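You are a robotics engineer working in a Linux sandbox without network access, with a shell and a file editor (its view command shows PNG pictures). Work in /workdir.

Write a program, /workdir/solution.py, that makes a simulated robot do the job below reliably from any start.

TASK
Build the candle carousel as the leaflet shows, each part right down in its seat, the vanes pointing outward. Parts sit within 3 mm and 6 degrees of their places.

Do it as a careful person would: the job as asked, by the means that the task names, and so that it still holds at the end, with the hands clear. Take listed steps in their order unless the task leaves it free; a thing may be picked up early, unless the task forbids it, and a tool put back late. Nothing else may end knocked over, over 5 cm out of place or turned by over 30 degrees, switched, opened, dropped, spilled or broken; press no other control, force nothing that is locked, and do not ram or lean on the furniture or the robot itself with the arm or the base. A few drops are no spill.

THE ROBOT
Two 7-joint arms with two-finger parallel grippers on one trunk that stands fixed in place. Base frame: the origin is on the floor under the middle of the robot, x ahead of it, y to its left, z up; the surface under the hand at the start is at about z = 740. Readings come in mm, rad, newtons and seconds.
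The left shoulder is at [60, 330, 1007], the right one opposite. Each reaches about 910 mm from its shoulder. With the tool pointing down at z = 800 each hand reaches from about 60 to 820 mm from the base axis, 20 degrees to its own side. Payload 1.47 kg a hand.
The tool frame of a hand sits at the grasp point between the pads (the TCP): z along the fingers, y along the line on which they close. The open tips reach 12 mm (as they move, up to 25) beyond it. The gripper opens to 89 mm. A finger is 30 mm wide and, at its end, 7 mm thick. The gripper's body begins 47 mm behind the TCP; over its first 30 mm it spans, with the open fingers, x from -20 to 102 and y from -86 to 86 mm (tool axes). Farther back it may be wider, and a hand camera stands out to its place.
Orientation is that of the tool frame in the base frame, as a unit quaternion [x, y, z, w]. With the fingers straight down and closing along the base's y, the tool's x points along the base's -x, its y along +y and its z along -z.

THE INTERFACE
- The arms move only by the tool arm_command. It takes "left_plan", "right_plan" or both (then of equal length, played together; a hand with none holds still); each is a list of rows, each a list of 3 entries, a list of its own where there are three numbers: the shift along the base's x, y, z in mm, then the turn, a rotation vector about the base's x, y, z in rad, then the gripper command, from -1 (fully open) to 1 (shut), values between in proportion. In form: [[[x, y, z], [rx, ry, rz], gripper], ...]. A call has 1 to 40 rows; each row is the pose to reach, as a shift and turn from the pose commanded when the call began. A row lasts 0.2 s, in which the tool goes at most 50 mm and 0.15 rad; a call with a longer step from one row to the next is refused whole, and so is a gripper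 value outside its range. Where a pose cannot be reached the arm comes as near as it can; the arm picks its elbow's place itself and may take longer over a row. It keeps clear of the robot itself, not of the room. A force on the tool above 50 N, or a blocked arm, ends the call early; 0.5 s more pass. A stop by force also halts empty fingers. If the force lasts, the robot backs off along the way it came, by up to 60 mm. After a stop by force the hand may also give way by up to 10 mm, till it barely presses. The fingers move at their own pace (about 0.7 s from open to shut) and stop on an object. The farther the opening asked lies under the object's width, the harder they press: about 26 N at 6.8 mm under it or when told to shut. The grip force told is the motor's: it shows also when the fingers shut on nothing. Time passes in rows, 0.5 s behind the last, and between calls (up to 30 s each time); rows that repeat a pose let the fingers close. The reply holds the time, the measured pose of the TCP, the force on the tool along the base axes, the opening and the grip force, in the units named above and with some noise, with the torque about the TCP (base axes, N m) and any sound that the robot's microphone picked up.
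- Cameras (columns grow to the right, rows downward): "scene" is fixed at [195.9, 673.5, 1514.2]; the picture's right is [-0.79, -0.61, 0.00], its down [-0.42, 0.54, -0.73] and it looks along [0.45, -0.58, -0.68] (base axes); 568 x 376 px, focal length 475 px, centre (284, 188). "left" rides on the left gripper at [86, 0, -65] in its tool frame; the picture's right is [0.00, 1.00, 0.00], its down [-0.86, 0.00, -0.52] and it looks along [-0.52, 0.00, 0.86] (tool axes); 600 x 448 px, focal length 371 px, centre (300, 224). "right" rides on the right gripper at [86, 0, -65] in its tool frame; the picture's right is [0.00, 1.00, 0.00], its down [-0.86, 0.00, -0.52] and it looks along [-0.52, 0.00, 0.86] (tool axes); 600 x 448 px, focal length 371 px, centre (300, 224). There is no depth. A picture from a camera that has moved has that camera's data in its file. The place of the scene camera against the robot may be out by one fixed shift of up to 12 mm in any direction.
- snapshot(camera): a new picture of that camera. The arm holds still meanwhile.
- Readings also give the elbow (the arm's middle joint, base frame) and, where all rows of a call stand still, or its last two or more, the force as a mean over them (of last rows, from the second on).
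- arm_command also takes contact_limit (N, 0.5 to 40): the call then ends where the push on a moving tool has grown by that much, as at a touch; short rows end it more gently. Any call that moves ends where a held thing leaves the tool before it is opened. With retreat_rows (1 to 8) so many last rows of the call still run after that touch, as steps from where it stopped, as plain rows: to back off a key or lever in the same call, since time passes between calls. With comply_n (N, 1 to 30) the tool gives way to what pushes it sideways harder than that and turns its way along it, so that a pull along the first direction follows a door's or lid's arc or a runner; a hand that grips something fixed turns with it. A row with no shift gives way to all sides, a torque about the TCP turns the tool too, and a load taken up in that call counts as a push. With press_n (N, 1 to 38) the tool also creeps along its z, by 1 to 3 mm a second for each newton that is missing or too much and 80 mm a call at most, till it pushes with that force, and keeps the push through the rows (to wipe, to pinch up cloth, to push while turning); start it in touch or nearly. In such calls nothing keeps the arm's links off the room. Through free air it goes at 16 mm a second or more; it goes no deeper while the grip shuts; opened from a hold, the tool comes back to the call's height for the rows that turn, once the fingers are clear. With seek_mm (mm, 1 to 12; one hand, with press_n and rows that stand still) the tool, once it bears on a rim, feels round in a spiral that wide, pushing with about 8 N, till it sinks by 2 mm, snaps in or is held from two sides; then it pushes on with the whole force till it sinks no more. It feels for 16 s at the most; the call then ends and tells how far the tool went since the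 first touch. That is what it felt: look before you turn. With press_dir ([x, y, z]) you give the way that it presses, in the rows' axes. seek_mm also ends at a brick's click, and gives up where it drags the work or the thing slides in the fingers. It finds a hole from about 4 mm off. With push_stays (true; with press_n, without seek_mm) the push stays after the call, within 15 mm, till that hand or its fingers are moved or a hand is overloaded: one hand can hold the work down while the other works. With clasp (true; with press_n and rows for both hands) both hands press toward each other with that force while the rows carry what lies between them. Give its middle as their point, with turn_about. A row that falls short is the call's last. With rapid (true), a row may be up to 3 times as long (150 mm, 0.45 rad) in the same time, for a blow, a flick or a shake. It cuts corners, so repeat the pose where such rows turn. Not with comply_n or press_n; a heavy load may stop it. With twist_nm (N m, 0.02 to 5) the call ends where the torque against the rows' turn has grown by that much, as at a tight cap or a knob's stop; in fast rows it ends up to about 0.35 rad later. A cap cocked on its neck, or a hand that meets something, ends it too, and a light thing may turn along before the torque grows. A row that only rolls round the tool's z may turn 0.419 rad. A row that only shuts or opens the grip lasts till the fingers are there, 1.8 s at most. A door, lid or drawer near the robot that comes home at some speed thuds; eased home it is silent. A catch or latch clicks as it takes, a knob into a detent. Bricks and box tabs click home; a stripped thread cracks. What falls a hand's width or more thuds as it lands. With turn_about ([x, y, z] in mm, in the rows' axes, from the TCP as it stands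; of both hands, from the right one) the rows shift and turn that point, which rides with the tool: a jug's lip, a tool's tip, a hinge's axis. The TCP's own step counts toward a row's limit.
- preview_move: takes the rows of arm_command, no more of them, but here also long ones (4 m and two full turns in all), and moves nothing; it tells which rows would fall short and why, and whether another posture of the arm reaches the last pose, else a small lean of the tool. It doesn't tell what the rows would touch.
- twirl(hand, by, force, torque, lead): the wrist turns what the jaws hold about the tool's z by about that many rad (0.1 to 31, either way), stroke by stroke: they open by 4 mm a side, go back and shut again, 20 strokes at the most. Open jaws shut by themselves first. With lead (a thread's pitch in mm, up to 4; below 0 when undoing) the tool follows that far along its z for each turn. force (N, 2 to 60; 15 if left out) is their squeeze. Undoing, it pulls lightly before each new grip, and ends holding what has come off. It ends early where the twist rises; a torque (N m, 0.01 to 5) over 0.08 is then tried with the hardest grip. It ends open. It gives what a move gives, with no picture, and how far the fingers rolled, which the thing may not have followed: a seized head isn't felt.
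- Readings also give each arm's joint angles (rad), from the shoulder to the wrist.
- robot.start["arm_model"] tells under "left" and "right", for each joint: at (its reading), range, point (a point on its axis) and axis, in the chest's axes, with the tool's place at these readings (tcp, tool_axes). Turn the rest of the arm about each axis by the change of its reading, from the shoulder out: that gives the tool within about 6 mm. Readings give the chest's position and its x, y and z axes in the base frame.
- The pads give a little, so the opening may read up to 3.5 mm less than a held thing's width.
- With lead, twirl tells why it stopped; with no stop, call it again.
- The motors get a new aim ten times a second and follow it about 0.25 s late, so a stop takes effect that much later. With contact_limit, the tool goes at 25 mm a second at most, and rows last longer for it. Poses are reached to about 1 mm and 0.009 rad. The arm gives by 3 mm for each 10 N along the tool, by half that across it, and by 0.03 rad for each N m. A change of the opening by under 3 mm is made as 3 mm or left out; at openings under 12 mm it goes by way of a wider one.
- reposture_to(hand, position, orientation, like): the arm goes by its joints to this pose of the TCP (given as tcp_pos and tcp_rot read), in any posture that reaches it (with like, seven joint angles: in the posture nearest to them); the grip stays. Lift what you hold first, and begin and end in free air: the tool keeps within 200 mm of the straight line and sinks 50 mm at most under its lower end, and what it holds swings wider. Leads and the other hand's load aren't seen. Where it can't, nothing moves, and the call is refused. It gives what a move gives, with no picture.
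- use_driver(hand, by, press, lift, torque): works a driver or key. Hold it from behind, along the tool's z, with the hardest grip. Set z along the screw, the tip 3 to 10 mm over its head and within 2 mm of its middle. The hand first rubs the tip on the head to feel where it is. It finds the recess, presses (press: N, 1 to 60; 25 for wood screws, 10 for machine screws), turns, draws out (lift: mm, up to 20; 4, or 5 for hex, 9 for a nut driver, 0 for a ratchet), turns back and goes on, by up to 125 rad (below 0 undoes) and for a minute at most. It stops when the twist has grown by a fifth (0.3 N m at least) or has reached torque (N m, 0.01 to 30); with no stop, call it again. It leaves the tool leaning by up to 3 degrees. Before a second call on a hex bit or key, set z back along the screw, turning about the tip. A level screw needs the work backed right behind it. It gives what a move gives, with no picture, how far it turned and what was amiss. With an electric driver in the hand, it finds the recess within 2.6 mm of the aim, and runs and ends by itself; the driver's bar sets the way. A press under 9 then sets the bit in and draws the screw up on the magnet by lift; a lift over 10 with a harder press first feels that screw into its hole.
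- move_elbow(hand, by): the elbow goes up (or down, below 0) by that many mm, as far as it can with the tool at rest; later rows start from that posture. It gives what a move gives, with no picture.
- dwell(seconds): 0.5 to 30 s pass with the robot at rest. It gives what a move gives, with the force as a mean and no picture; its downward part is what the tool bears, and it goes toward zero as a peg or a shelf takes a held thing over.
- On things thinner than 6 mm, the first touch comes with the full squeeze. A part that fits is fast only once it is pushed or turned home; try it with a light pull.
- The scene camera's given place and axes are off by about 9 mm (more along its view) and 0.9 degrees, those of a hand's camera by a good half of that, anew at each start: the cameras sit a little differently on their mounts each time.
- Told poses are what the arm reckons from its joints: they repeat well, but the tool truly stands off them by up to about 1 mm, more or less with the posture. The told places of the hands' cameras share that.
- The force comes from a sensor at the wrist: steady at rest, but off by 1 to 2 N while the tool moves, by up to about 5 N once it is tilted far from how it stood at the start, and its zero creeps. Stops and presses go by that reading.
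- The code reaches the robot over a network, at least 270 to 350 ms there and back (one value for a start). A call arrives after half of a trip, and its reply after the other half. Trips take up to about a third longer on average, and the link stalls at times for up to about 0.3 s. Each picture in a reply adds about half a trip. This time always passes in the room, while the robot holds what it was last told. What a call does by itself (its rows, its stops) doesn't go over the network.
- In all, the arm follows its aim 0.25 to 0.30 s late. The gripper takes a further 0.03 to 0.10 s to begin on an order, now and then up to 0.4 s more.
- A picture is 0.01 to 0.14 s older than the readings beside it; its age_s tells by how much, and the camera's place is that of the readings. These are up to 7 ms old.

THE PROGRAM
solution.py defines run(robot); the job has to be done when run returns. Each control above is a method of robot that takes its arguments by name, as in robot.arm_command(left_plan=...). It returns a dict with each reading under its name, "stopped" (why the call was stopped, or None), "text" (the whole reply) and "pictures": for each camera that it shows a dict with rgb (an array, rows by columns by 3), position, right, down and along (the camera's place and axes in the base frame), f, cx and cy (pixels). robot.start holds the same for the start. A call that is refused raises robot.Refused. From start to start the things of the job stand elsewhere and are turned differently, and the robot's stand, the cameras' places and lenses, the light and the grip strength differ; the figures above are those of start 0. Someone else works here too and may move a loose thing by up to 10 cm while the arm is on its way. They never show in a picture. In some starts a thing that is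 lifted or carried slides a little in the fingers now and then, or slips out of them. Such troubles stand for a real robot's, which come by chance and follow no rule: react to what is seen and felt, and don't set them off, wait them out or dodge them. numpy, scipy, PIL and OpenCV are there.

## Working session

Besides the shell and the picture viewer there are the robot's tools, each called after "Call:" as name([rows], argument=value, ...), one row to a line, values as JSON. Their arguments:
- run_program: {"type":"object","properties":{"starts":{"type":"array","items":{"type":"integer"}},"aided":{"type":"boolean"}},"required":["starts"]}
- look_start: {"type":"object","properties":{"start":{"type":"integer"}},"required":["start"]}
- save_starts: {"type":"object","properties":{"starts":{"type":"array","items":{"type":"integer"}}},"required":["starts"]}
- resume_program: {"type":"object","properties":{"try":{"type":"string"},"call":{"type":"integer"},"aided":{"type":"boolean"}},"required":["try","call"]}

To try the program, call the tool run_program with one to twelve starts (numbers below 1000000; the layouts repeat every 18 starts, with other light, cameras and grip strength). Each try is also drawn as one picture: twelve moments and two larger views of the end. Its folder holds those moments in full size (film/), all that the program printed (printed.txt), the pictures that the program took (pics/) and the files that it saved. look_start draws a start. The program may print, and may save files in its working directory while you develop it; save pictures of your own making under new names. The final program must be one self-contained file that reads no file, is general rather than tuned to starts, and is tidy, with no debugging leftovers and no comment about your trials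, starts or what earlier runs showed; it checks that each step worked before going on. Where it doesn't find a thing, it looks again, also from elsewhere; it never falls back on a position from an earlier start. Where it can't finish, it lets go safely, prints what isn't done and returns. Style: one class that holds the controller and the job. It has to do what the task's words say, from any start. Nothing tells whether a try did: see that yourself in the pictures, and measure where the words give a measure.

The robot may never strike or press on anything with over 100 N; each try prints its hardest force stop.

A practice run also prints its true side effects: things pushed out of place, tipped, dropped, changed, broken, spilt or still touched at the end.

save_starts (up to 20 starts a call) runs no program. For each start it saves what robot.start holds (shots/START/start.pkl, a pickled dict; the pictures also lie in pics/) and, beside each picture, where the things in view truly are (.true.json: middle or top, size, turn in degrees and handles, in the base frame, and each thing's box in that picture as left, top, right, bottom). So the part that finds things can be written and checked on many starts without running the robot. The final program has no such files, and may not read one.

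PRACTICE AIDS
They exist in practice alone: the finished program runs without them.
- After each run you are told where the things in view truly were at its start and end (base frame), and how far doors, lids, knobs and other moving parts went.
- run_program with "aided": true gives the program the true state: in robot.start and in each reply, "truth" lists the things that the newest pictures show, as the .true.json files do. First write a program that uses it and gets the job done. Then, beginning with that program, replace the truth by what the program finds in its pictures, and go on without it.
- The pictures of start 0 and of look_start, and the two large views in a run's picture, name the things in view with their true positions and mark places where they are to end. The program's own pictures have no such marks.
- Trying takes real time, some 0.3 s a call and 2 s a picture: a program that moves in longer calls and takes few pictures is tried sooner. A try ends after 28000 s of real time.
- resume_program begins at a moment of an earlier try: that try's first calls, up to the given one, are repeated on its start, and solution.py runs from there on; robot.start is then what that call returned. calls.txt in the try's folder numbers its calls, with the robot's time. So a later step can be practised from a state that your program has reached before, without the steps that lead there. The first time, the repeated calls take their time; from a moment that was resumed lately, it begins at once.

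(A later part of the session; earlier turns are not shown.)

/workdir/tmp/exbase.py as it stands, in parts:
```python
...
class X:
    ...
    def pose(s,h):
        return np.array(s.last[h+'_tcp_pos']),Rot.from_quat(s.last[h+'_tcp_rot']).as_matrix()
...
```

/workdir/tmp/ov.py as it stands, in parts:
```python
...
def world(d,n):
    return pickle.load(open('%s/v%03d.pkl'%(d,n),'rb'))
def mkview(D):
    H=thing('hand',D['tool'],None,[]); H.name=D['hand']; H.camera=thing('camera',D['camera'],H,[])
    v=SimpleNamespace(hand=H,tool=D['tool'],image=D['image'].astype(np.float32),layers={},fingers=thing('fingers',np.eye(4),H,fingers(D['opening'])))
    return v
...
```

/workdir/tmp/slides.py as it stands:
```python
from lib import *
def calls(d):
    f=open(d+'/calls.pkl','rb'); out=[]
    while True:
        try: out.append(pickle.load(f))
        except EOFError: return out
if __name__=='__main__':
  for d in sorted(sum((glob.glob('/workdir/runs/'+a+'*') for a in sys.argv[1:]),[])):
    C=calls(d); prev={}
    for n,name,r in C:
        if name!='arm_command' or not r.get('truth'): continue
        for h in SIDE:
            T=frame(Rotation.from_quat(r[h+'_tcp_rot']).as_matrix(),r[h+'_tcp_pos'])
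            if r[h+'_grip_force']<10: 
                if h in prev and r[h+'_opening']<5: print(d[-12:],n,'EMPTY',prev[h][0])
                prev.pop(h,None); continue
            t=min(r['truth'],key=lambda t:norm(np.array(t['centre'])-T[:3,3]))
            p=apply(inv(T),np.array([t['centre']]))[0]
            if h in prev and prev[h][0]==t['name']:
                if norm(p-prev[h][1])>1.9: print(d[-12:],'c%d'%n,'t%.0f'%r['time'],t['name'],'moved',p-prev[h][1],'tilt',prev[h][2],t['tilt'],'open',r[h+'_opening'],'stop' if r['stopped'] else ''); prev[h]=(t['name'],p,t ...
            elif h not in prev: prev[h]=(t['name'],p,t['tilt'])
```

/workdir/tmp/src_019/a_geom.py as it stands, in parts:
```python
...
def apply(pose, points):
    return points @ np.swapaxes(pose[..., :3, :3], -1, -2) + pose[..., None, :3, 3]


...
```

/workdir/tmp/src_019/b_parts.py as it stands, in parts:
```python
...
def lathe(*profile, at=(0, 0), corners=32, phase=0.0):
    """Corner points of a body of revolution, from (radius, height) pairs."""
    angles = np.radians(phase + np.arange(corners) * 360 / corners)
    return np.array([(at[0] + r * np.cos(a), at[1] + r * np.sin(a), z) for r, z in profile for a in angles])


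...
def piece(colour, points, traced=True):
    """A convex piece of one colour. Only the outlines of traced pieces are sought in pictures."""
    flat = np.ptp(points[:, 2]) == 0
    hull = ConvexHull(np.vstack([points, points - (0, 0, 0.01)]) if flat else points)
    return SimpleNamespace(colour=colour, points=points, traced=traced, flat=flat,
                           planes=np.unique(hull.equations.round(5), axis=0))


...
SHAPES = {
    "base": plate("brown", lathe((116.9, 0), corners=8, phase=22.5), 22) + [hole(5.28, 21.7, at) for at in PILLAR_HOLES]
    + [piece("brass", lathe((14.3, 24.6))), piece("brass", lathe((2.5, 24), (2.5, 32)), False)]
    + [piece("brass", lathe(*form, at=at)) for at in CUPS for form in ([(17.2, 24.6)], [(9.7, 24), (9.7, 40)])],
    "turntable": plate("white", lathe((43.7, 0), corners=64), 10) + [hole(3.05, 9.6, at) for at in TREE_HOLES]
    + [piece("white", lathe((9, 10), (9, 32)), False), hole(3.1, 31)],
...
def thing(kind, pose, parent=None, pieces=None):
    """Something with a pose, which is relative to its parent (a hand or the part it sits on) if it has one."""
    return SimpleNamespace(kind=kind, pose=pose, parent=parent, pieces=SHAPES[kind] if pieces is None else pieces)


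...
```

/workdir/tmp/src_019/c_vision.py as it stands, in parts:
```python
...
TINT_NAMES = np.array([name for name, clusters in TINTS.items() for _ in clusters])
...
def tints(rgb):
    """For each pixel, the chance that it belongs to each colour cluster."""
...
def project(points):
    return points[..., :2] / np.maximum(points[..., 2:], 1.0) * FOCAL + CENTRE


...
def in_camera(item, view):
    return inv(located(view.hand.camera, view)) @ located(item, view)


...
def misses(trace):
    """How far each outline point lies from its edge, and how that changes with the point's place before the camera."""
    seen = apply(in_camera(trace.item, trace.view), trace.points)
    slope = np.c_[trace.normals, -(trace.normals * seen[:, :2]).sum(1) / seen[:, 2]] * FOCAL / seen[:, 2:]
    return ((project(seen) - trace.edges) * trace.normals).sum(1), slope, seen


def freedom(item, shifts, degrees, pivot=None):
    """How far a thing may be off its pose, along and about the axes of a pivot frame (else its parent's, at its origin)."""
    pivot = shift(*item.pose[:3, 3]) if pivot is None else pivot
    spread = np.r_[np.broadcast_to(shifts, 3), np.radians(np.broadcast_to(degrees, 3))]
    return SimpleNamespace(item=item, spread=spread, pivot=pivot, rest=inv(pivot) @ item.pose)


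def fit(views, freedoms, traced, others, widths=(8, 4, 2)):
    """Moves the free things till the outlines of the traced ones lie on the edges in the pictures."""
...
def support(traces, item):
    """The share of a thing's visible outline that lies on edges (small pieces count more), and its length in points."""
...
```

```bash
cd /workdir; sed -n 70,105p runs/019_start112/log.txt | cut -c1-260; cd tmp; cat cl.py; python cl.py 019_start112 120 150 left tree | cut -c1-200
```

```text
253/441 p48 c120 SLIDE tree left [-38.97 -22.5 ] [527.56 312.39 766.03]
293/462 p49 c123 refit tree 0.63 83 [ 0.57 -0.12 -0.    0.71 -0.51 -0.56] [-0.01 -0.02 -0.02]
306/471 p49 c127 astray left [  1.47   1.   -22.7   -0.24  -0.27  -0.21] 0.223, -0.579, -0.15, 2.206, -0.082, 1.51, -1.742]
right_elbow: [-56.0, -311.9, 1281.1]
left joints allow a turn about the tool's z of: [6.283, -1.396]
chest position: [0.0, 0.0, 1006.9]
chest axes: [[1.0, 0.0, 0.0], [0.0, 1.0, 0.0], [0.0, 0.0, 1.0]]
311/475 p50 c130    TRUTH tree (526.00 311.00 750.00) off [-46.88 218.41 -42.35] tilt 101
316/478 p51 c132    TRUTH tree (526.00 311.00 750.00) off [-46.88 218.41 -42.35] tilt 101
320/482 p52 c134    TRUTH tree (526.00 311.00 750.00) off [-46.88 218.41 -42.35] tilt 101
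320/483 p52 c134 SEARCH {} tree [542.84 332.65 755.5  106.94  51.04 -88.78]
320/803 p52 c134 SLIDE tree left [-38.97 -22.5 ] [527.05 313.64 766.03]
360/826 p53 c137 refit tree 0.64 84 [ 0.38 -0.44 -0.    0.81 -0.55 -0.06] [ 0.01 -0.02 -0.01]
374/836 p53 c141 astray left [  1.87   0.9  -22.5    0.34  -0.39   0.1 ] 0.222, -0.579, -0.15, 2.206, -0.082, 1.51, -1.742]
right_elbow: [-56.0, -311.9, 1281.1]
left joints allow a turn about the tool's z of: [6.283, -1.396]
chest position: [0.0, 0.0, 1006.9]
chest axes: [[1.0, 0.0, 0.0], [0.0, 1.0, 0.0], [0.0, 0.0, 1.0]]
378/840 p54 c144    TRUTH tree (527.00 313.00 750.00) off [-45.88 220.41 -42.35] tilt 102
383/844 p55 c146    TRUTH tree (527.00 313.00 750.00) off [-45.88 220.41 -42.35] tilt 102
388/848 p56 c148    TRUTH tree (527.00 313.00 750.00) off [-45.88 220.41 -42.35] tilt 102
388/849 p56 c148 SEARCH {} tree [544.71 333.3  755.5  108.23  49.57 -89.85]
388/1004 p56 c148 SLIDE tree left [-38.97 -22.5 ] [528.33 314.79 766.03]
427/1031 p57 c151 refit tree 0.59 85 [-0.03 -0.46 -0.    0.43 -0.43 -0.4 ] [-0.01 -0.04 -0.03]
440/1043 p57 c155 astray left [  5.07   1.7  -10.1    0.27  -0.24  -0.26] stopped in row 22 (left hand): the force on the tool passed its limit at 50 N (the readings are from after the stop); the commanded pose is now the measured one
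445/1047 p58 c158    TRUTH tree (513.00 300.00 750.00) off [-59.88 207.41 -42.35] tilt 101
450/1051 p59 c160    TRUTH tree (513.00 300.00 750.00) off [-59.88 207.41 -42.35] tilt 101
454/1055 p60 c162    TRUTH tree (513.00 300.00 750.00) off [-59.88 207.41 -42.35] tilt 101
454/1056 p60 c162 SEARCH {} tree [532.12 319.37 755.5  111.58  45.61 -92.63]
454/1058 p60 c162 PLAN tree left 9.10 pitch 82
459/1062 p61 c164 refit tree 0.86 79 [ 0.33  0.14 -0.    0.57 -0.55  0.16] [ 0.01  0.01 -0.01]
463/1065 p62 c166 refit tree 0.98 92 [0.18 0.03 0.07 0.02 0.38 0.05] [0.1  0.05 0.06]
466/1068 p63 c168 refit tree 0.84 101 [ 0.19 -0.09  0.06  0.41  0.05 -0.12] [ 0.1  -0.05  0.05]
468/1069 p63 c169 gripped tree 22.40 [ 0.41 -0.35  0.29 -0.1  -0.17  0.38]
478/1082 p63 c172 reposture left 0.74 431.99 [ 1.34  2.01 -1.5  -0.01 -3.08  2.18  1.44]
478/1084 p64 c174 load tree 0.96 78 [ 0.27 -0.02 -0.04 -0.01  0.37 -0.  ] 0.94 79 [ 0.54 -0.03  0.26 -0.03  0.49 -0.01]
"""python cl.py RUN c1 c2 hand [kind]: calls"""
from slides import *
d=glob.glob('/workdir/runs/'+sys.argv[1])[0]; h=sys.argv[4]
for n,name,r in calls(d):
    if int(sys.argv[2])<=n<=int(sys.argv[3]) and 'time' in r and name!='snapshot':
        T=[(t['centre'],t['tilt'],t['yaw']) for t in r.get('truth') or [] if len(sys.argv)>5 and t['name'].endswith(sys.argv[5])]
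        print(n,name[:5],r['time'],r[h+'_tcp_pos'],'F',r[h+'_ft_force'],'op',r[h+'_opening'],(r['stopped'] or '')[:70],*T[:1])
121 arm_c 288.5 [560.5, 223.9, 902.8] F [0.0, 0.0, -0.5] op 19.6  ([526.0, 311.0, 750.0], 102, -30.0)
122 arm_c 292.8 [527.2, 313.2, 870.0] F [0.5, 0.0, -0.7] op 19.6  ([526.0, 311.0, 750.0], 102, -30.0)
124 arm_c 294.8 [527.2, 312.9, 870.4] F [0.2, -0.2, -0.4] op 0.0  ([526.0, 311.0, 750.0], 102, -30.0)
125 arm_c 298.8 [527.5, 311.3, 797.8] F [0.1, -0.2, -0.8] op 0.0  ([526.0, 311.0, 750.0], 102, -30.0)
126 arm_c 300.6 [528.0, 311.3, 787.0] F [0.1, -0.1, -0.3] op 0.0 stopped in row 5 (left hand): the force on the tool changed by as much ([526.0, 311.0, 750.0], 101, -31.0)
127 arm_c 306.2 [490.5, 289.8, 764.3] F [1.8, 1.3, 2.7] op 0.0  ([526.0, 311.0, 750.0], 101, -31.0)
128 arm_c 308.9 [487.6, 288.5, 842.2] F [0.2, -0.3, -0.6] op 0.0  ([526.0, 311.0, 750.0], 101, -31.0)
129 arm_c 310.9 [512.7, 365.2, 993.1] F [0.0, -0.7, -0.4] op 88.4  ([526.0, 311.0, 750.0], 101, -31.0)
131 arm_c 315.9 [582.2, 302.4, 993.5] F [0.0, -0.2, -0.6] op 88.4  ([526.0, 311.0, 750.0], 101, -31.0)
133 arm_c 320.4 [489.9, 196.8, 970.8] F [-0.9, 0.2, -0.3] op 88.4  ([526.0, 311.0, 750.0], 101, -31.0)
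135 arm_c 355.9 [512.9, 260.4, 938.9] F [-0.6, 0.0, -0.1] op 20.5  ([526.0, 311.0, 750.0], 101, -31.0)
136 arm_c 360.1 [526.3, 314.0, 870.5] F [0.1, -0.4, 0.1] op 20.5  ([526.0, 311.0, 750.0], 101, -31.0)
138 arm_c 362.4 [526.5, 313.2, 870.1] F [-0.1, -0.1, 0.0] op 0.0  ([526.0, 311.0, 750.0], 101, -31.0)
139 arm_c 366.3 [526.7, 313.0, 797.0] F [0.0, -0.3, -0.5] op 0.0  ([526.0, 311.0, 750.0], 101, -31.0)
140 arm_c 368.1 [527.1, 311.9, 787.0] F [0.0, -0.2, 0.3] op 0.0 stopped in row 5 (left hand): the force on the tool changed by as much ([526.0, 311.0, 750.0], 101, -31.0)
141 arm_c 373.6 [490.0, 290.3, 764.5] F [1.3, 1.0, 2.7] op 0.0  ([527.0, 313.0, 750.0], 102, -33.0)
142 arm_c 376.3 [487.2, 288.5, 842.6] F [0.1, -0.4, -0.3] op 0.0  ([527.0, 313.0, 750.0], 102, -33.0)
143 arm_c 378.3 [511.5, 366.4, 993.3] F [0.4, -0.4, -0.3] op 88.9  ([527.0, 313.0, 750.0], 102, -33.0)
145 arm_c 383.1 [581.2, 303.6, 993.5] F [0.1, -0.5, -0.4] op 88.9  ([527.0, 313.0, 750.0], 102, -33.0)
147 arm_c 387.7 [489.9, 198.0, 971.1] F [-1.3, 0.0, -0.3] op 88.9  ([527.0, 313.0, 750.0], 102, -33.0)
149 arm_c 423.2 [513.8, 261.5, 939.2] F [-0.3, -0.3, -0.2] op 19.6  ([527.0, 313.0, 750.0], 102, -33.0)
150 arm_c 427.4 [527.7, 314.9, 869.4] F [0.0, -0.3, -0.6] op 19.6  ([527.0, 313.0, 750.0], 102, -33.0)
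```

```bash
cd /workdir; grep -n -A40 "slipped" runs/019_start109/log.txt | grep -v "refit\|assembly\|load" | cut -c1-200; cat tmp/ov2.py
```

```text
32:165/224 p29 c74 TROUBLE the tree slipped out of the fingers
33-169/228 p30 c76    TRUTH tree (528.00 55.00 750.00) off [-123.12 -257.55  -17.75] tilt 102
34-172/230 p31 c78    TRUTH tree (528.00 55.00 750.00) off [-123.12 -257.55  -17.75] tilt 102
35-177/233 p32 c80    TRUTH tree (528.00 55.00 750.00) off [-123.12 -257.55  -17.75] tilt 102
36-177/234 p32 c80 SEARCH {} tree [503.32  65.71 755.5   20.6   99.03 -17.1 ]
37-177/243 p32 c80 PLAN tree left 9.00 pitch -25
41-201/259 p35 c88 gripped tree 22.70 [0.36 0.27 0.11 0.09 0.11 0.07]
42-218/278 p35 c92 reposture left 0.67 60.60 [-0.38  0.03  0.48 -0.03 -0.48  0.1   0.28]
43-220/281 p36 c94    TRUTH tree (623.00 -85.00 843.00) off [-1.94  1.02  0.44] tilt 0
48-227/289 p37 c98 try tree (0 0) [ 0.1   0.19 -1.05] [ 0.22 -0.25 -5.82]
49-229/292 p37 c99 DOWN tree [ 1.02 -0.14 -0.62]
50-229/293 p38 c100    TRUTH tree (624.00 -85.00 792.00) off [-2.07  1.   -0.23] tilt 0
52-231/295 p39 c102    TRUTH tree (624.00 -85.00 793.00) off [-1.77 -1.84  0.16] tilt 0
53-234/297 p40 c104    TRUTH tree (624.00 -85.00 793.00) off [-1.77 -1.84  0.16] tilt 0
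55-234/298 p40 c104 SEATED tree 0.86 191 [-0.03 -0.06  0.2  -0.19 -0.32  0.01]
56-234/300 p40 c104 PLAN tree left 4.20 pitch 25
60-252/313 p43 c112 gripped tree 22.70 [-0.24 -0.43 -0.17  0.4   0.04 -0.83]
65-266/331 p45 c119 try tree (0 0) [-0.05  0.31  0.38] [-0.16 -0.18 -6.22]
66-268/333 p45 c120 DOWN tree [ 0.91  0.25 -0.21]
69-273/340 p48 c125 SEATED tree 0.92 184 [-0.08 -0.03 -0.32 -0.43  0.18  0.06]
70-273/358 p48 c125 RELAY tree left 13.50 [538.09 -11.2  765.91]
"""python ov2.py RUN n.. [crop] [xS] [k=kind,...] : fits nothing; shows outline points green (supported) / red using the NEXT picture's model"""
from ov import *
def show(v,things,traced,S=2,crop=None,w=2):
    im=cv2.resize(np.clip((v.image/255)**0.7*255,0,255).astype(np.uint8),None,fx=S,fy=S,interpolation=cv2.INTER_CUBIC)
    for t in traced:
        tr=outline(v,t,things)
        if not len(tr.points): continue
        find_edges(tr,w); ok=tr.found&(abs(misses(tr)[0])<tr.slack)
        for p,o,f in zip(project(apply(in_camera(t,v),tr.points)),ok,tr.found):
            cv2.circle(im,tuple(int(round(x)) for x in (p+0.5)*S-0.5),1 if S>1 else 0,(0,255,0) if o else (255,255,0) if f else (255,0,255),-1)
    if crop: im=im[crop[1]*S:crop[3]*S,crop[0]*S:crop[2]*S]
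    return im
def sheet(ims):
    c=min(len(ims),max(1,1500//ims[0].shape[1]))
    while len(ims)%c: ims.append(ims[0]*0)
    Image.fromarray(np.vstack([np.hstack(ims[i:i+c]) for i in range(0,len(ims),c)])).save('/workdir/tmp/a.png')
if __name__=='__main__':
    crop=None; ims=[]; S=1; ns=[]; kinds=None; nxt=0
    for a in sys.argv[1:]:
        if a[:2]=='k=': kinds=a[2:].split(',')
        elif '_' in a: d=glob.glob('/workdir/runs/'+a)[0]
        elif ',' in a: crop=list(map(int,a.split(',')))
        elif a[0]=='x': S=int(a[1:])
        elif a=='next': nxt=1
        else: ns.append((d,int(a)))
    for d,n in ns:
        D=world(d,n); v=mkview(D); T=[thing(k,p) for k,p,h in D['things']]
        N=world(d,n+nxt)['things']
        if len(N)==len(T):
            for t,(k,p,h),(_,_,h0) in zip(T,N,D['things']):
                if not h and not h0: t.pose=p
        im=show(v,T,[t for t in T if not kinds or t.kind in kinds],S,crop).copy(); cv2.putText(im,str(n),(3,15),0,0.5,(255,255,0),1); ims.append(im)
    sheet(ims)
```

```bash
cd /workdir/tmp; python ov2.py 019_start112 49 52 60 62 k=tree
```

```text
(no output)
```

View /workdir/tmp/a.png

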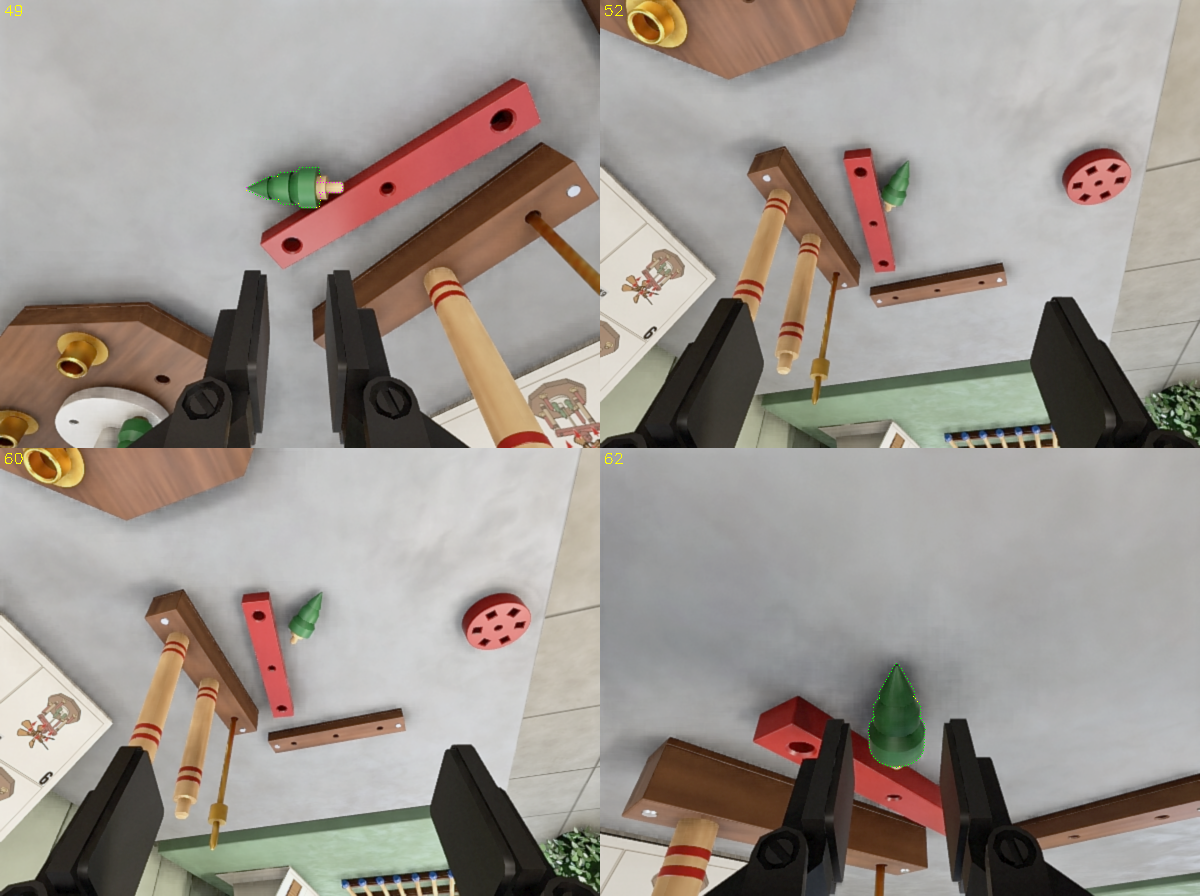

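```bash
cd /workdir; python - <<'EOF'
import glob,re,numpy as np,collections
A=collections.defaultdict(list); B=collections.defaultdict(list)
for d in sorted(glob.glob('runs/01[79]*')):
    L=[l for l in open(d+'/log.txt') if ' SEATED ' in l]
    if not L: continue
    last=L[-1].split()[1]; n=sum(l.split()[1]==last for l in L)
    for l in L:
        w=l.replace('[',' ').replace(']',' ').split()
        if int(w[6])>40: (A if w[1]==last and n>3 else B)[w[4]].append((float(w[5]),float(w[9])))
for name,D in(('final',A),('placing',B)):
    print(name)
    for k,v in D.items():
        v=np.array(v); print(' ',k,len(v),'share min %.2f'%v[:,0].min(),'z',np.percentile(v[:,1],[0,5,50,95,100]).round(1))
EOF
grep -n "assembly" runs/019_start108/log.txt | tail -3; grep -n -B12 -A14 "isn't right" runs/019_start106/log.txt | cut -c1-200; head -8 runs/019_start111/log.txt | cut -c1-200
```

```text
final
  vane 138 share min 0.54 z [0.7 1.4 2.1 2.9 4.4]
  candle 85 share min 0.61 z [-0.9 -0.4  0.6  1.4  2. ]
  spindle 23 share min 0.59 z [-4.4 -1.8  0.4  0.9  1.3]
  beam 23 share min 0.45 z [0.2 0.3 0.6 1.5 1.9]
  pillar 46 share min 0.42 z [-0.6  0.3  1.3  2.3  4.2]
  tree 68 share min 0.61 z [0.2 0.5 1.5 2.5 5. ]
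  turntable 22 share min 0.30 z [-1.4 -0.8  0.4  1.4  2. ]
  hub 14 share min 0.59 z [0.8 0.8 1.2 1.3 1.4]
placing
  turntable 24 share min 0.89 z [0.2 0.2 0.5 0.7 0.8]
  tree 72 share min 0.77 z [-1.4 -0.2  0.4  0.9  2. ]
  pillar 48 share min 0.59 z [-1.  -0.5  0.1  0.8  1.2]
  beam 24 share min 0.73 z [-1.  -0.7 -0.1  0.4  0.6]
  spindle 24 share min 0.60 z [-2.1 -1.9 -0.4  0.6  0.6]
  candle 95 share min 0.74 z [-0.4 -0.3  0.2  0.7  0.8]
  hub 24 share min 0.77 z [-0.4 -0.3  0.1  0.4  0.5]
  vane 148 share min 0.62 z [0.1 0.7 1.4 2.2 3.3]
309:923/1416 p171 c455 assembly 0.82 822 [ 0.01  0.37 -0.45 -0.    0.    0.04] [-1.06  0.18  0.07  1.93  4.05 -1.57]
312:928/1425 p173 c459 assembly 0.71 2464 [-0.02 -0.04 -1.11 -0.    0.   -0.14] [ 0.46  0.42 -0.08 -0.24  2.16  1.46]
314:948/1440 p176 c467 assembly 0.59 3356 [ 0.02 -0.38 -1.21 -0.    0.    0.14] [ 0.25  0.43 -0.09 -0.59  0.45 -0.33]
293-909/1466 p166 c443 load vane 0.94 53 [ 0.04 -0.   -0.04  0.07  0.15 -0.  ] 0.92 52 [-0.01 -0.01 -0.    0.07  0.16  0.  ]
294-909/1467 p166 c443 assembly 0.63 2060 [-0.01  0.17 -0.27  0.    0.    0.04] [ 0.38 -0.32 -0.05 -0.98  1.24  0.06]
295-914/1472 p166 c445 try vane (0 0) [-0.07 -0.23 -0.35] [-0.07 -0.43 -6.05]
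296-916/1479 p166 c446 DOWN vane [ 0.66 -0.27 -0.17]
297-916/1481 p167 c447 assembly 0.67 1218 [-0.2   0.11 -0.29 -0.    0.    0.02] [ 0.39 -0.32  0.02 -0.76  0.09  0.21]
298-922/1492 p169 c451 assembly 0.62 2372 [ 0.08 -0.03 -0.36 -0.    0.    0.  ] [ 0.17  0.03  0.02 -0.56 -0.21 -0.27]
299-922/1492 p169 c451 SEATED vane 0.76 173 [ 0.01  0.04  0.97 -2.73 -2.17 -0.35]
300-922/1523 p169 c451 RELAY vane right 9.50 [475.92 224.16 751.48]
301-952/1544 p170 c453 refit vane 0.99 159 [ 0.43 -0.4   0.01  0.31  0.23  0.09] [-0.   -0.01  0.02]
302-956/1547 p171 c455 refit vane 0.99 201 [-0.1   0.18 -0.01 -0.04  0.36 -0.03] [-0.02  0.07 -0.11]
303-958/1550 p172 c457 refit vane 1.00 225 [-0.2   0.21 -0.08 -0.1   0.03  0.01] [-0.12  0.13 -0.26]
304-960/1552 p172 c458 gripped vane 2.40 [ 0.54  0.54 -0.2  -0.02 -0.03  0.24]
305:962/1554 p172 c459 TROUBLE the grip on the vane isn't right
306-966/1558 p173 c462    TRUTH vane (553.00 -198.00 752.00) off [ -45.87 -141.58 -181.43] tilt 81
307-971/1562 p174 c464    TRUTH vane (553.00 -198.00 752.00) off [ -45.87 -141.58 -181.43] tilt 81
308-975/1566 p175 c466    TRUTH vane (553.00 -198.00 752.00) off [ -45.87 -141.58 -181.43] tilt 81
309-975/1572 p175 c466 SEARCH {} vane [ 527.9  -236.62  745.5   -70.82  -43.53   40.36]
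310-975/1576 p175 c466 RELAY vane left 7.30 [523.57 148.26 757.34]
311-993/1589 p176 c470 refit vane 0.97 171 [ 0.1   1.36  0.   -0.17  0.89  0.01] [-0.    0.01  0.02]
312-997/1592 p177 c472 refit vane 0.87 183 [ 0.33  0.17  0.04 -0.42 -0.7  -0.11] [ 1.18 -0.44  0.67]
313-1000/1595 p178 c474 refit vane 0.71 162 [ 1.2  -0.73  0.19  0.36 -0.38  0.38] [-0.02  0.01  0.17]
314-1002/1596 p178 c475 gripped vane 11.90 [-0.23 -1.69  0.61  0.25 -0.75 -0.02]
315-1026/1625 p179 c484    TRUTH vane (492.00 183.00 747.00) off [ -95.12  127.54 -185.37] tilt 31
316-1029/1627 p180 c486    TRUTH vane (492.00 183.00 747.00) off [ -95.12  127.54 -185.37] tilt 31
317-1034/1631 p181 c488    TRUTH vane (492.00 183.00 747.00) off [ -95.12  127.54 -185.37] tilt 31
318-1034/1634 p181 c488 SEARCH {} vane [523.38 150.42 752.31 -24.7  -30.02 130.4 ]
319-1034/1637 p181 c488 PLAN vane right 9.70 pitch 0
0/0 p0 c0 drops {}
9/5 p0 c2 reposture right 0.76 61.49 [ 0.39 -0.03 -0.27  0.   -0.16  0.01  0.17]
23/15 p3 c10 reposture left 0.46 91.04 [ 0.43 -0.06 -0.35  0.   -0.43 -0.    0.33]
27/18 p4 c13 reposture left 0.81 94.67 [-0.57 -0.09  0.49 -0.    0.49  0.01 -0.36]
37/24 p6 c18 reposture left 0.65 124.18 [ 0.75 -0.12 -0.5  -0.01 -0.31  0.07  0.35]
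56/38 p10 c28 reposture right 0.81 90.72 [-0.55 -0.08  0.47 -0.    0.47  0.   -0.35]
85/64 p15 c40 reposture left 0.80 61.38 [-0.51  0.07  0.71 -0.03 -0.37  0.12  0.2 ]
96/78 p18 c46 calibration (0.69 5138) ([  1.66  -5.45 -11.5   -0.17   0.07  -0.02] [-6.03  2.13  9.12  0.73  0.04 -0.17])
```

```bash
cd /workdir/tmp; python ov2.py 019_start108 171 172 173 174 175 176 k=tree,base,pillar,turntable next 2>&1 | tail -3; python ov2.py 019_start108 171 172 173 174 175 176 k=tree,base,pillar,turntable
```

```text
    return pickle.load(open('%s/v%03d.pkl'%(d,n),'rb'))
                       ~~~~^^^^^^^^^^^^^^^^^^^^^^^^^^^
FileNotFoundError: [Errno 2] No such file or directory: '/workdir/runs/019_start108/v177.pkl'
```

View /workdir/tmp/a.png

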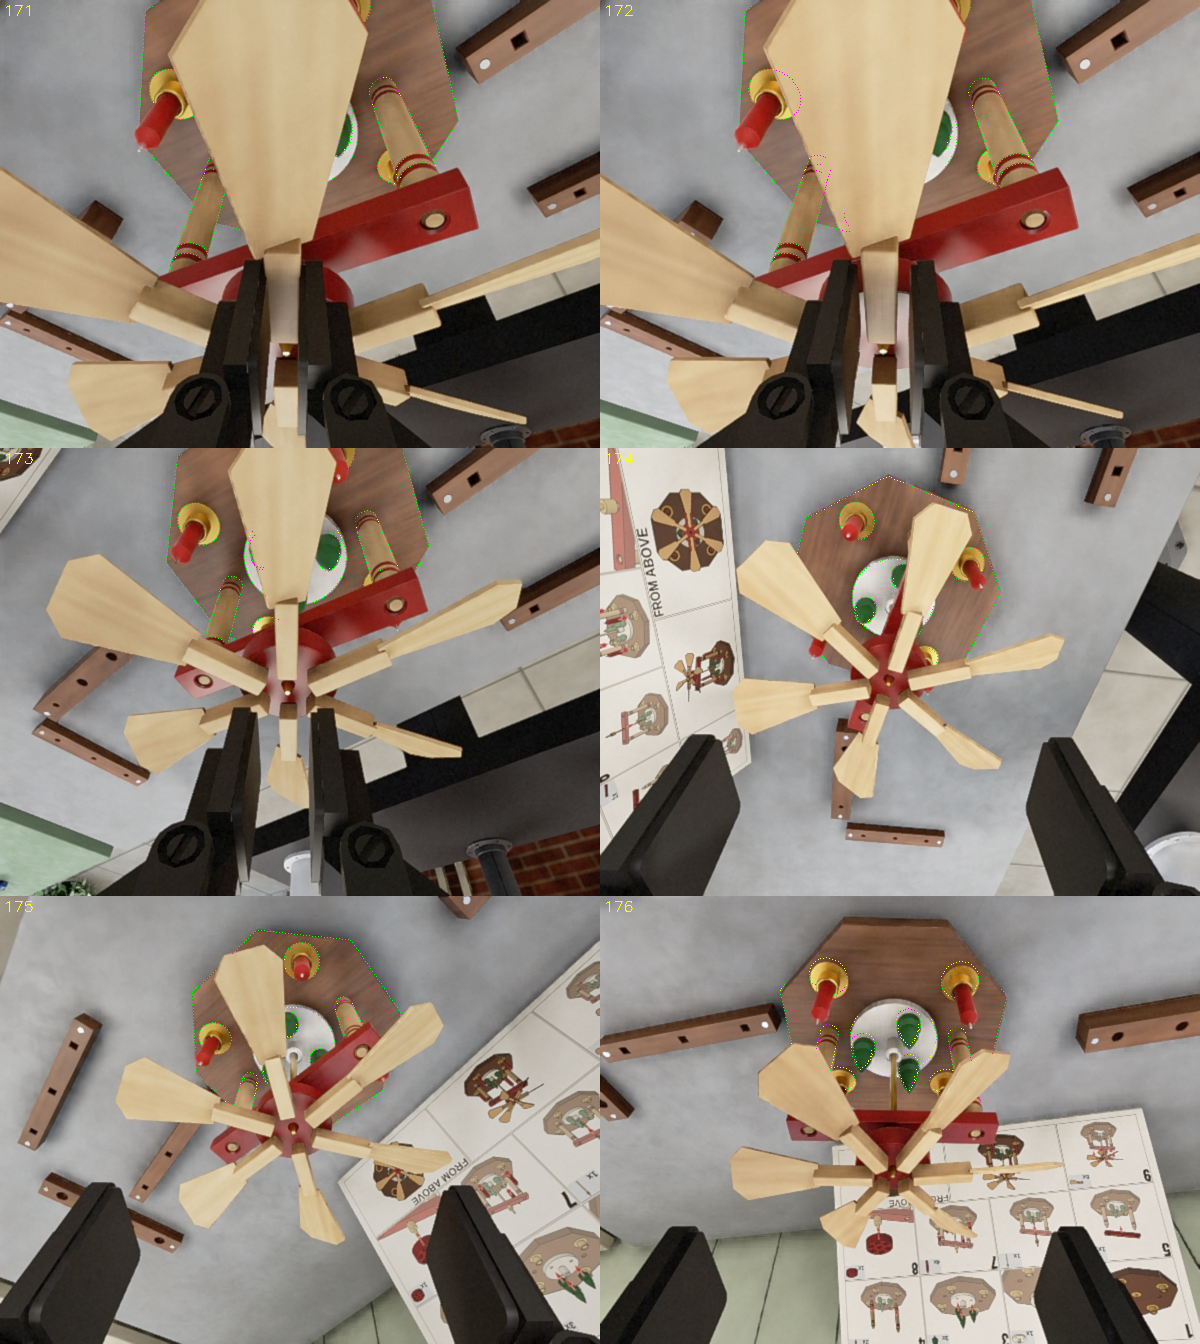

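```bash
cd /workdir/tmp; python cl.py 019_start106 452 459 right | cut -c1-200; python ov2.py 019_start106 172 173 178 179 k=vane; cp a.png b.png; sed -n 8,14p ../runs/019_start111/log.txt | cut -c1-200; cat ov.py | head -40; cat p2.py
```

```text
452 arm_c 951.9 [540.0, -194.3, 847.0] F [0.3, 0.1, 0.7] op 44.9 
454 arm_c 955.5 [544.6, -187.6, 789.5] F [0.0, 0.3, 0.0] op 44.9 
456 arm_c 958.0 [545.3, -184.2, 767.2] F [-0.2, -0.1, 0.2] op 44.9 
458 arm_c 960.0 [547.2, -183.6, 775.5] F [-3.7, -0.6, 12.6] op 2.4 
459 arm_c 962.0 [547.1, -183.7, 775.5] F [-0.1, 0.1, 0.1] op 44.9 
96/78 p18 c46 calibration (0.69 5138) ([  1.66  -5.45 -11.5   -0.17   0.07  -0.02] [-6.03  2.13  9.12  0.73  0.04 -0.17])
96/148 p18 c46 missing {'pillar rack': 1}
96/152 p18 c46 calibration (0.80 5145) ([  1.62  -5.54 -11.47  -0.25   0.11  -0.02] [-6.01  2.08  9.11  0.71  0.04 -0.18])
96/154 p18 c46 missing {}
96/159 p18 c46 PLAN turntable left 0.30 pitch 0
118/170 p19 c48    TRUTH candle (658.00 -425.00 778.00) off [-1.48  1.57  0.5 ] tilt 0
118/170 p19 c48 refit turntable 0.99 165 [-1.43 -0.24  0.    0.    0.    0.37] [-0.05 -0.17  0.33]
"""python ov.py RUN n1 n2 ... [crop x0,y0,x1,y1] : overlays the world model (as it was at the NEXT picture) on pictures"""
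from lib import *
import os
def world(d,n):
    return pickle.load(open('%s/v%03d.pkl'%(d,n),'rb'))
def mkview(D):
    H=thing('hand',D['tool'],None,[]); H.name=D['hand']; H.camera=thing('camera',D['camera'],H,[])
    v=SimpleNamespace(hand=H,tool=D['tool'],image=D['image'].astype(np.float32),layers={},fingers=thing('fingers',np.eye(4),H,fingers(D['opening'])))
    return v
def draw(v,things,S=2,crop=None,lines=True):
    im=cv2.resize(np.clip((v.image/255)**0.75*255,0,255).astype(np.uint8),None,fx=S,fy=S,interpolation=cv2.INTER_CUBIC)
    for t in (things+[v.fingers]) if lines else []:
        tr=outline(v,t,things)
        for p in project(apply(in_camera(t,v),tr.points)):
            cv2.circle(im,tuple(int(round(x)) for x in (p+0.5)*S-0.5),1 if S>2 else 0,(0,255,255),-1)
    if crop: im=im[crop[1]*S:crop[3]*S,crop[0]*S:crop[2]*S]
    return im
if __name__=='__main__':
    d=glob.glob('/workdir/runs/'+sys.argv[1]+'*')[0]; crop=None; ims=[]; S=1; lines=True; ns=[]
    for a in sys.argv[2:]:
        if ',' in a: crop=list(map(int,a.split(',')))
        elif a[0]=='x': S=int(a[1:])
        elif a=='raw': lines=False
        else: ns.append(int(a))
    for n in ns:
        D=world(d,n); v=mkview(D)
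        im=draw(v,[thing(k,p) for k,p,h in D['things']],S,crop,lines).copy(); cv2.putText(im,str(n),(3,15),0,0.5,(255,255,0),1); ims.append(im)
    c=min(len(ims),max(1,1500//ims[0].shape[1]))
    while len(ims)%c: ims.append(ims[0]*0)
    Image.fromarray(np.vstack([np.hstack(ims[i:i+c]) for i in range(0,len(ims),c)])).save('/workdir/tmp/a.png')
from lib import *
def world(d):
    V,st=pickle.load(open(d+'/views.pkl','rb')); F,M=pickle.load(open('w%s.pkl'%d[-2:],'rb'))
    J=CarouselBuilder(SimpleNamespace(start=st)); J.things=[thing(k,p) for k,p in F]; J.base=J.things[0]; J.floor=TABLE
    for t in J.things:
        if t.kind in('base','turntable','tree','beam','hub'): t.pose=shift(*t.pose[:2,3],740)@turn('z',np.degrees(np.arctan2(t.pose[1,0],t.pose[0,0])))
    if not any(t.kind=='leaflet' for t in J.things): J.things.append(thing('leaflet',shift(860,-20,740)))
    return J
def build(J,upto):
    for seat in J.seats:
        if seat.kind==upto: break
        if not J.loose(seat.kind): continue
        item=J.loose(seat.kind)[0]; item.parent=[t for t in J.assembly() if t.kind==seat.on][0]; item.pose=seat.pose; seat.part=item
def pitch(g): return np.degrees(np.arccos(np.clip(-g[2,2],-1,1)))*np.sign(g[2,0])
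if __name__=='__main__':
  for d in [DIRS[int(a)] for a in sys.argv[2:]]:
    J=world(d); kind=sys.argv[1]; build(J,kind)
    print(int(d[-2:])%18,J.base.pose[:2,3].round())
    print('grasps',[(round(pitch(g)),int(g[1,1]<0),round(g[0,3])) for c,g in grasps(kind)])
    for item in J.loose(kind):
        for h in J.hands[1:]: print('pick',centre(item).round(),h.name,*['%.0f'%J.assess_picks(h,item,g)[0].min() for c,g in grasps(kind)])
    for seat in J.seats:
        if seat.kind==kind:
            for h in J.hands: print('seat',J.seat_pose(seat)[:3,3].round(),J.seat_pose(seat)[:2,0].round(1),h.name,*['%.0f'%J.assess_places(h,seat,g)[0].min() for c,g in grasps(kind)])
```

View /workdir/tmp/b.png

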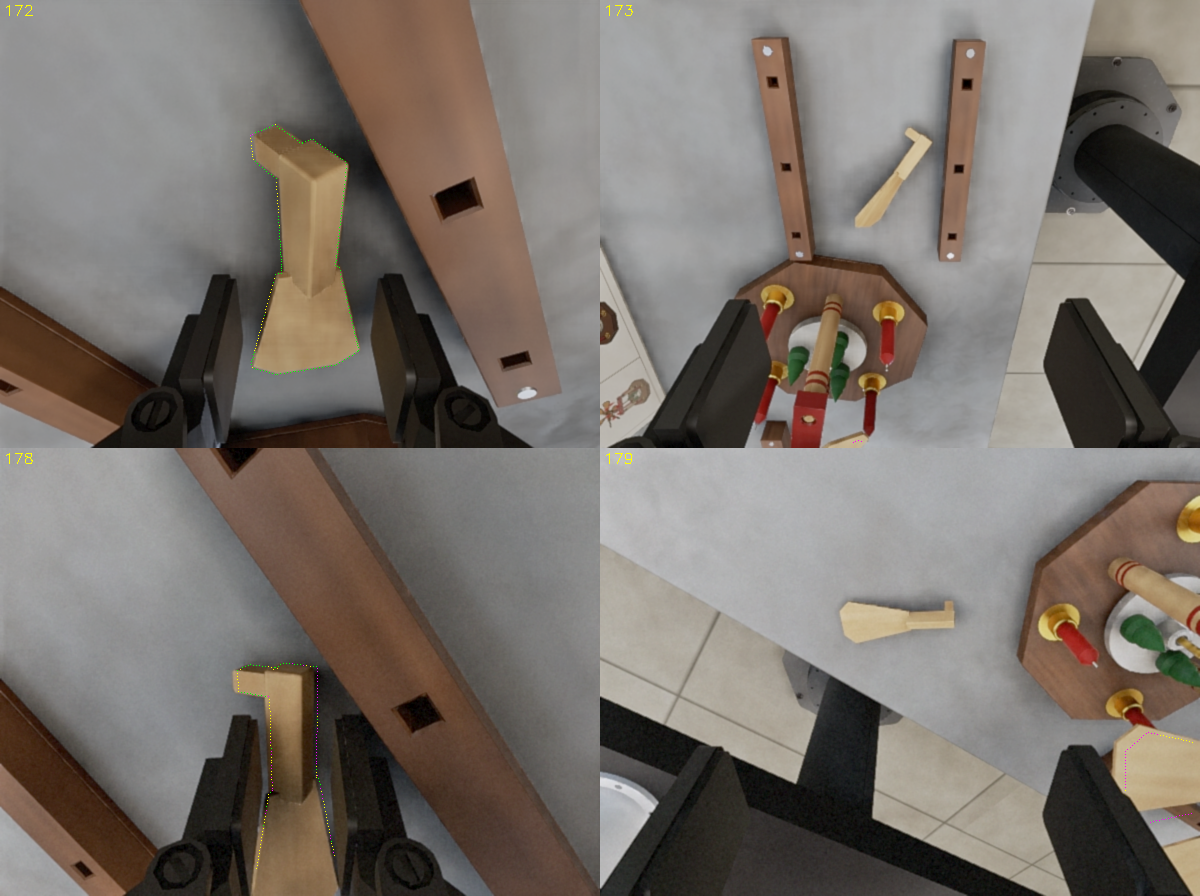

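```bash
cd /workdir/tmp; python ov2.py 019_start112 49 57 k=tree x6 235,140,360,230; python - <<'EOF'
from ov import *
for d,n in(('019_start112',49),('019_start112',57)):
    D=world('/workdir/runs/'+d,n); v=mkview(D)
    t=[thing(k,p) for k,p,h in D['things'] if k=='tree' and p[2,2]<0.5][0]
    for z in (2,5,11):
        p=project(apply(in_camera(t,v),np.array([[0,0,z]])))[0].round().astype(int); c=v.image[p[1],p[0]]; ch=tints(c[None])[0]; print(z,c,{n:round(float(ch[TINT_NAMES==n].sum()),2) for n in('wood','brown','brass','paper')})
EOF
```

```text
2 [231. 203. 146.] {'wood': 0.99, 'brown': 0.0, 'brass': 0.01, 'paper': 0.0}
5 [226. 193. 135.] {'wood': 0.98, 'brown': 0.0, 'brass': 0.02, 'paper': 0.0}
11 [216. 186. 130.] {'wood': 0.98, 'brown': 0.0, 'brass': 0.02, 'paper': 0.0}
2 [223. 195. 138.] {'wood': 0.99, 'brown': 0.0, 'brass': 0.01, 'paper': 0.0}
5 [218. 188. 132.] {'wood': 0.99, 'brown': 0.0, 'brass': 0.01, 'paper': 0.0}
11 [212. 184. 131.] {'wood': 0.99, 'brown': 0.0, 'brass': 0.01, 'paper': 0.0}
```

View /workdir/tmp/a.png

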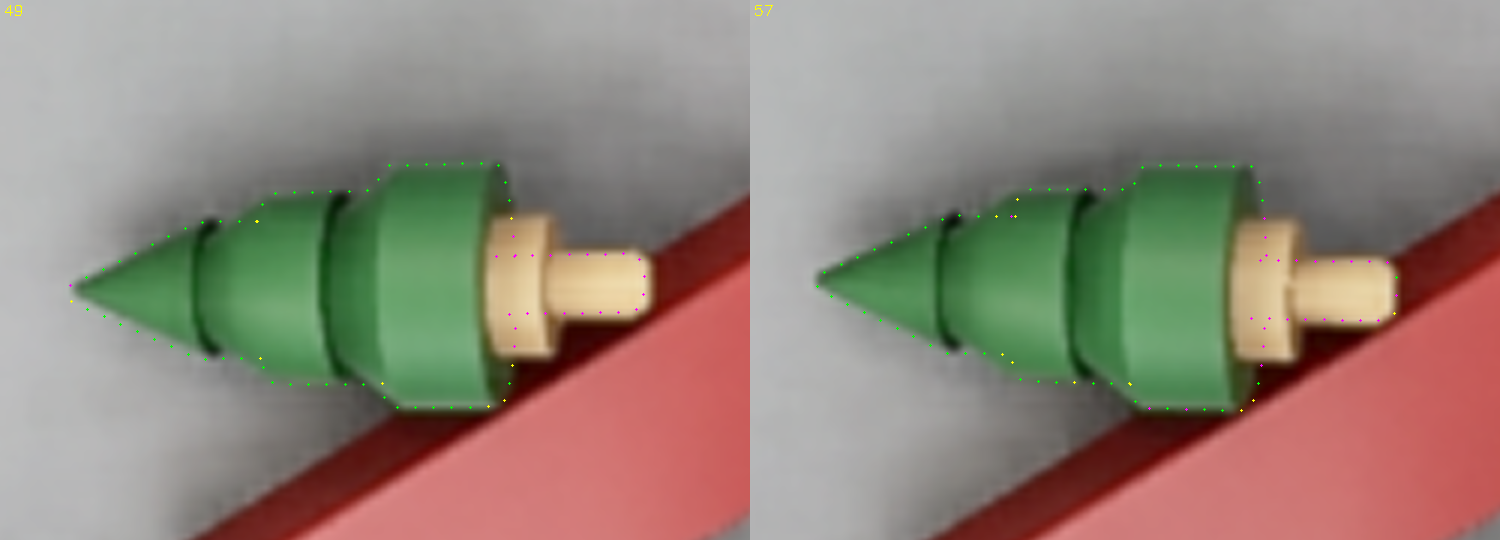

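```bash
cd /workdir/tmp; cat > t1.py <<'EOF'
from ov import *
OLD=SHAPES['tree']
def mk(a=14,b=23.4,c=7.5,d=29,e=8.9,f=33.5,g=5.3,h=40.5,i=6.5,j=42,k=55.5,r=11.35):
    return [piece("green", lathe((r,a),(r,b),(c,d))), piece("green", lathe((e,d),(e,f),(g,h))), piece("green", lathe((i,h),(i,j),(0.5,k))), piece("wood", lathe((6.3,9),(6.3,a))), piece("wood", lathe((2,0),(2.9,0.9),(2.9,9)))]
cases=[]
for d in sorted(glob.glob('/workdir/runs/019*'))[::2]+['/workdir/runs/019_start112','/workdir/runs/019_start109']:
    for l in open(d+'/log.txt'):
        w=l.split()
        if len(w)>5 and w[4]=='tree' and w[3] in('refit','load'):
            n=int(w[1][1:]); cases.append((w[3],d,n))
cases=cases[::2]; print(len(cases))
data=[]
for tag,d,n in cases:
    D=world(d,n); v=mkview(D); T=[thing(k,p) for k,p,h in D['things']]
    held=[t for t,(k,p,h) in zip(T,D['things']) if h]
    t=held[0] if held else min([t for t in T if t.kind=='tree'],key=lambda t:norm((inv(D['tool'])@t.pose)[:2,3]))
    data.append((tag,v,T,t,t.pose))
def score(P,verbose=False):
    R=[]
    for tag,v,T,t,p in data:
        t.pieces=P; t.pose=p
        tr=fit([v],[freedom(t,(1.5,1.5,0.3),0.5)],[t],T,(4,2))
        m=np.concatenate([np.minimum(abs(misses(x)[0]),3)*x.found+3*~x.found for x in tr])
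        R.append((support(tr,t)[0],m.mean(),*(inv(v.tool)[:3,:3]@(t.pose[:3,3]-p[:3,3])),tag=='load',p[2,2]<0.5))
    R=np.array(R)
    if verbose:
        for name,sel in(('pick',(R[:,5]==0)&(R[:,6]==0)),('load',R[:,5]==1),('lying',R[:,6]==1)): print(' ',name,sel.sum(),R[sel,:5].mean(0).round(2),R[sel,0].min().round(2))
    return R[:,1].mean()
print(score(OLD,True)); print(score(mk(),True))
P=dict(a=14,b=23.4,c=7.5,d=29,e=8.9,f=33.5,g=5.3,h=40.5,i=6.5,j=42,k=55.5,r=11.35); best=score(mk(**P))
for key in P:
    for s in (1,-1):
        step=0.3 if key in'cegir' else 0.8
        while True:
            Q=dict(P); Q[key]=round(Q[key]+s*step,2); x=score(mk(**Q))
            if x<best-0.002: best,P=x,Q
            else: break
print(P,best); score(mk(**P),True)
EOF
OMP_NUM_THREADS=1 timeout 570 python t1.py
```

```text
69
  pick 37 [ 0.95  0.45 -0.03 -0.07  0.04] 0.86
  load 24 [ 0.91  0.64 -0.11 -0.01  0.03] 0.73
  lying 8 [ 0.79  0.84 -0.17 -0.07  0.01] 0.62
0.5596049853557734
  pick 37 [ 0.88  0.59  0.13 -0.07 -0.06] 0.73
  load 24 [ 0.84  0.93  0.09 -0.02 -0.13] 0.75
  lying 8 [ 0.88  0.66 -0.24 -0.01 -0.01] 0.73
0.7132804520595328
{'a': 13.2, 'b': 22.6, 'c': 7.5, 'd': 28.2, 'e': 9.2, 'f': 34.3, 'g': 5.6, 'h': 40.5, 'i': 6.5, 'j': 42, 'k': 55.5, 'r': 11.35} 0.47824813215475215
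  pick 37 [ 0.95  0.4  -0.26 -0.07 -0.01] 0.88
  load 24 [ 0.94  0.55 -0.3  -0.02 -0.04] 0.8
  lying 8 [ 0.89  0.61  0.09 -0.1  -0.07] 0.8
```

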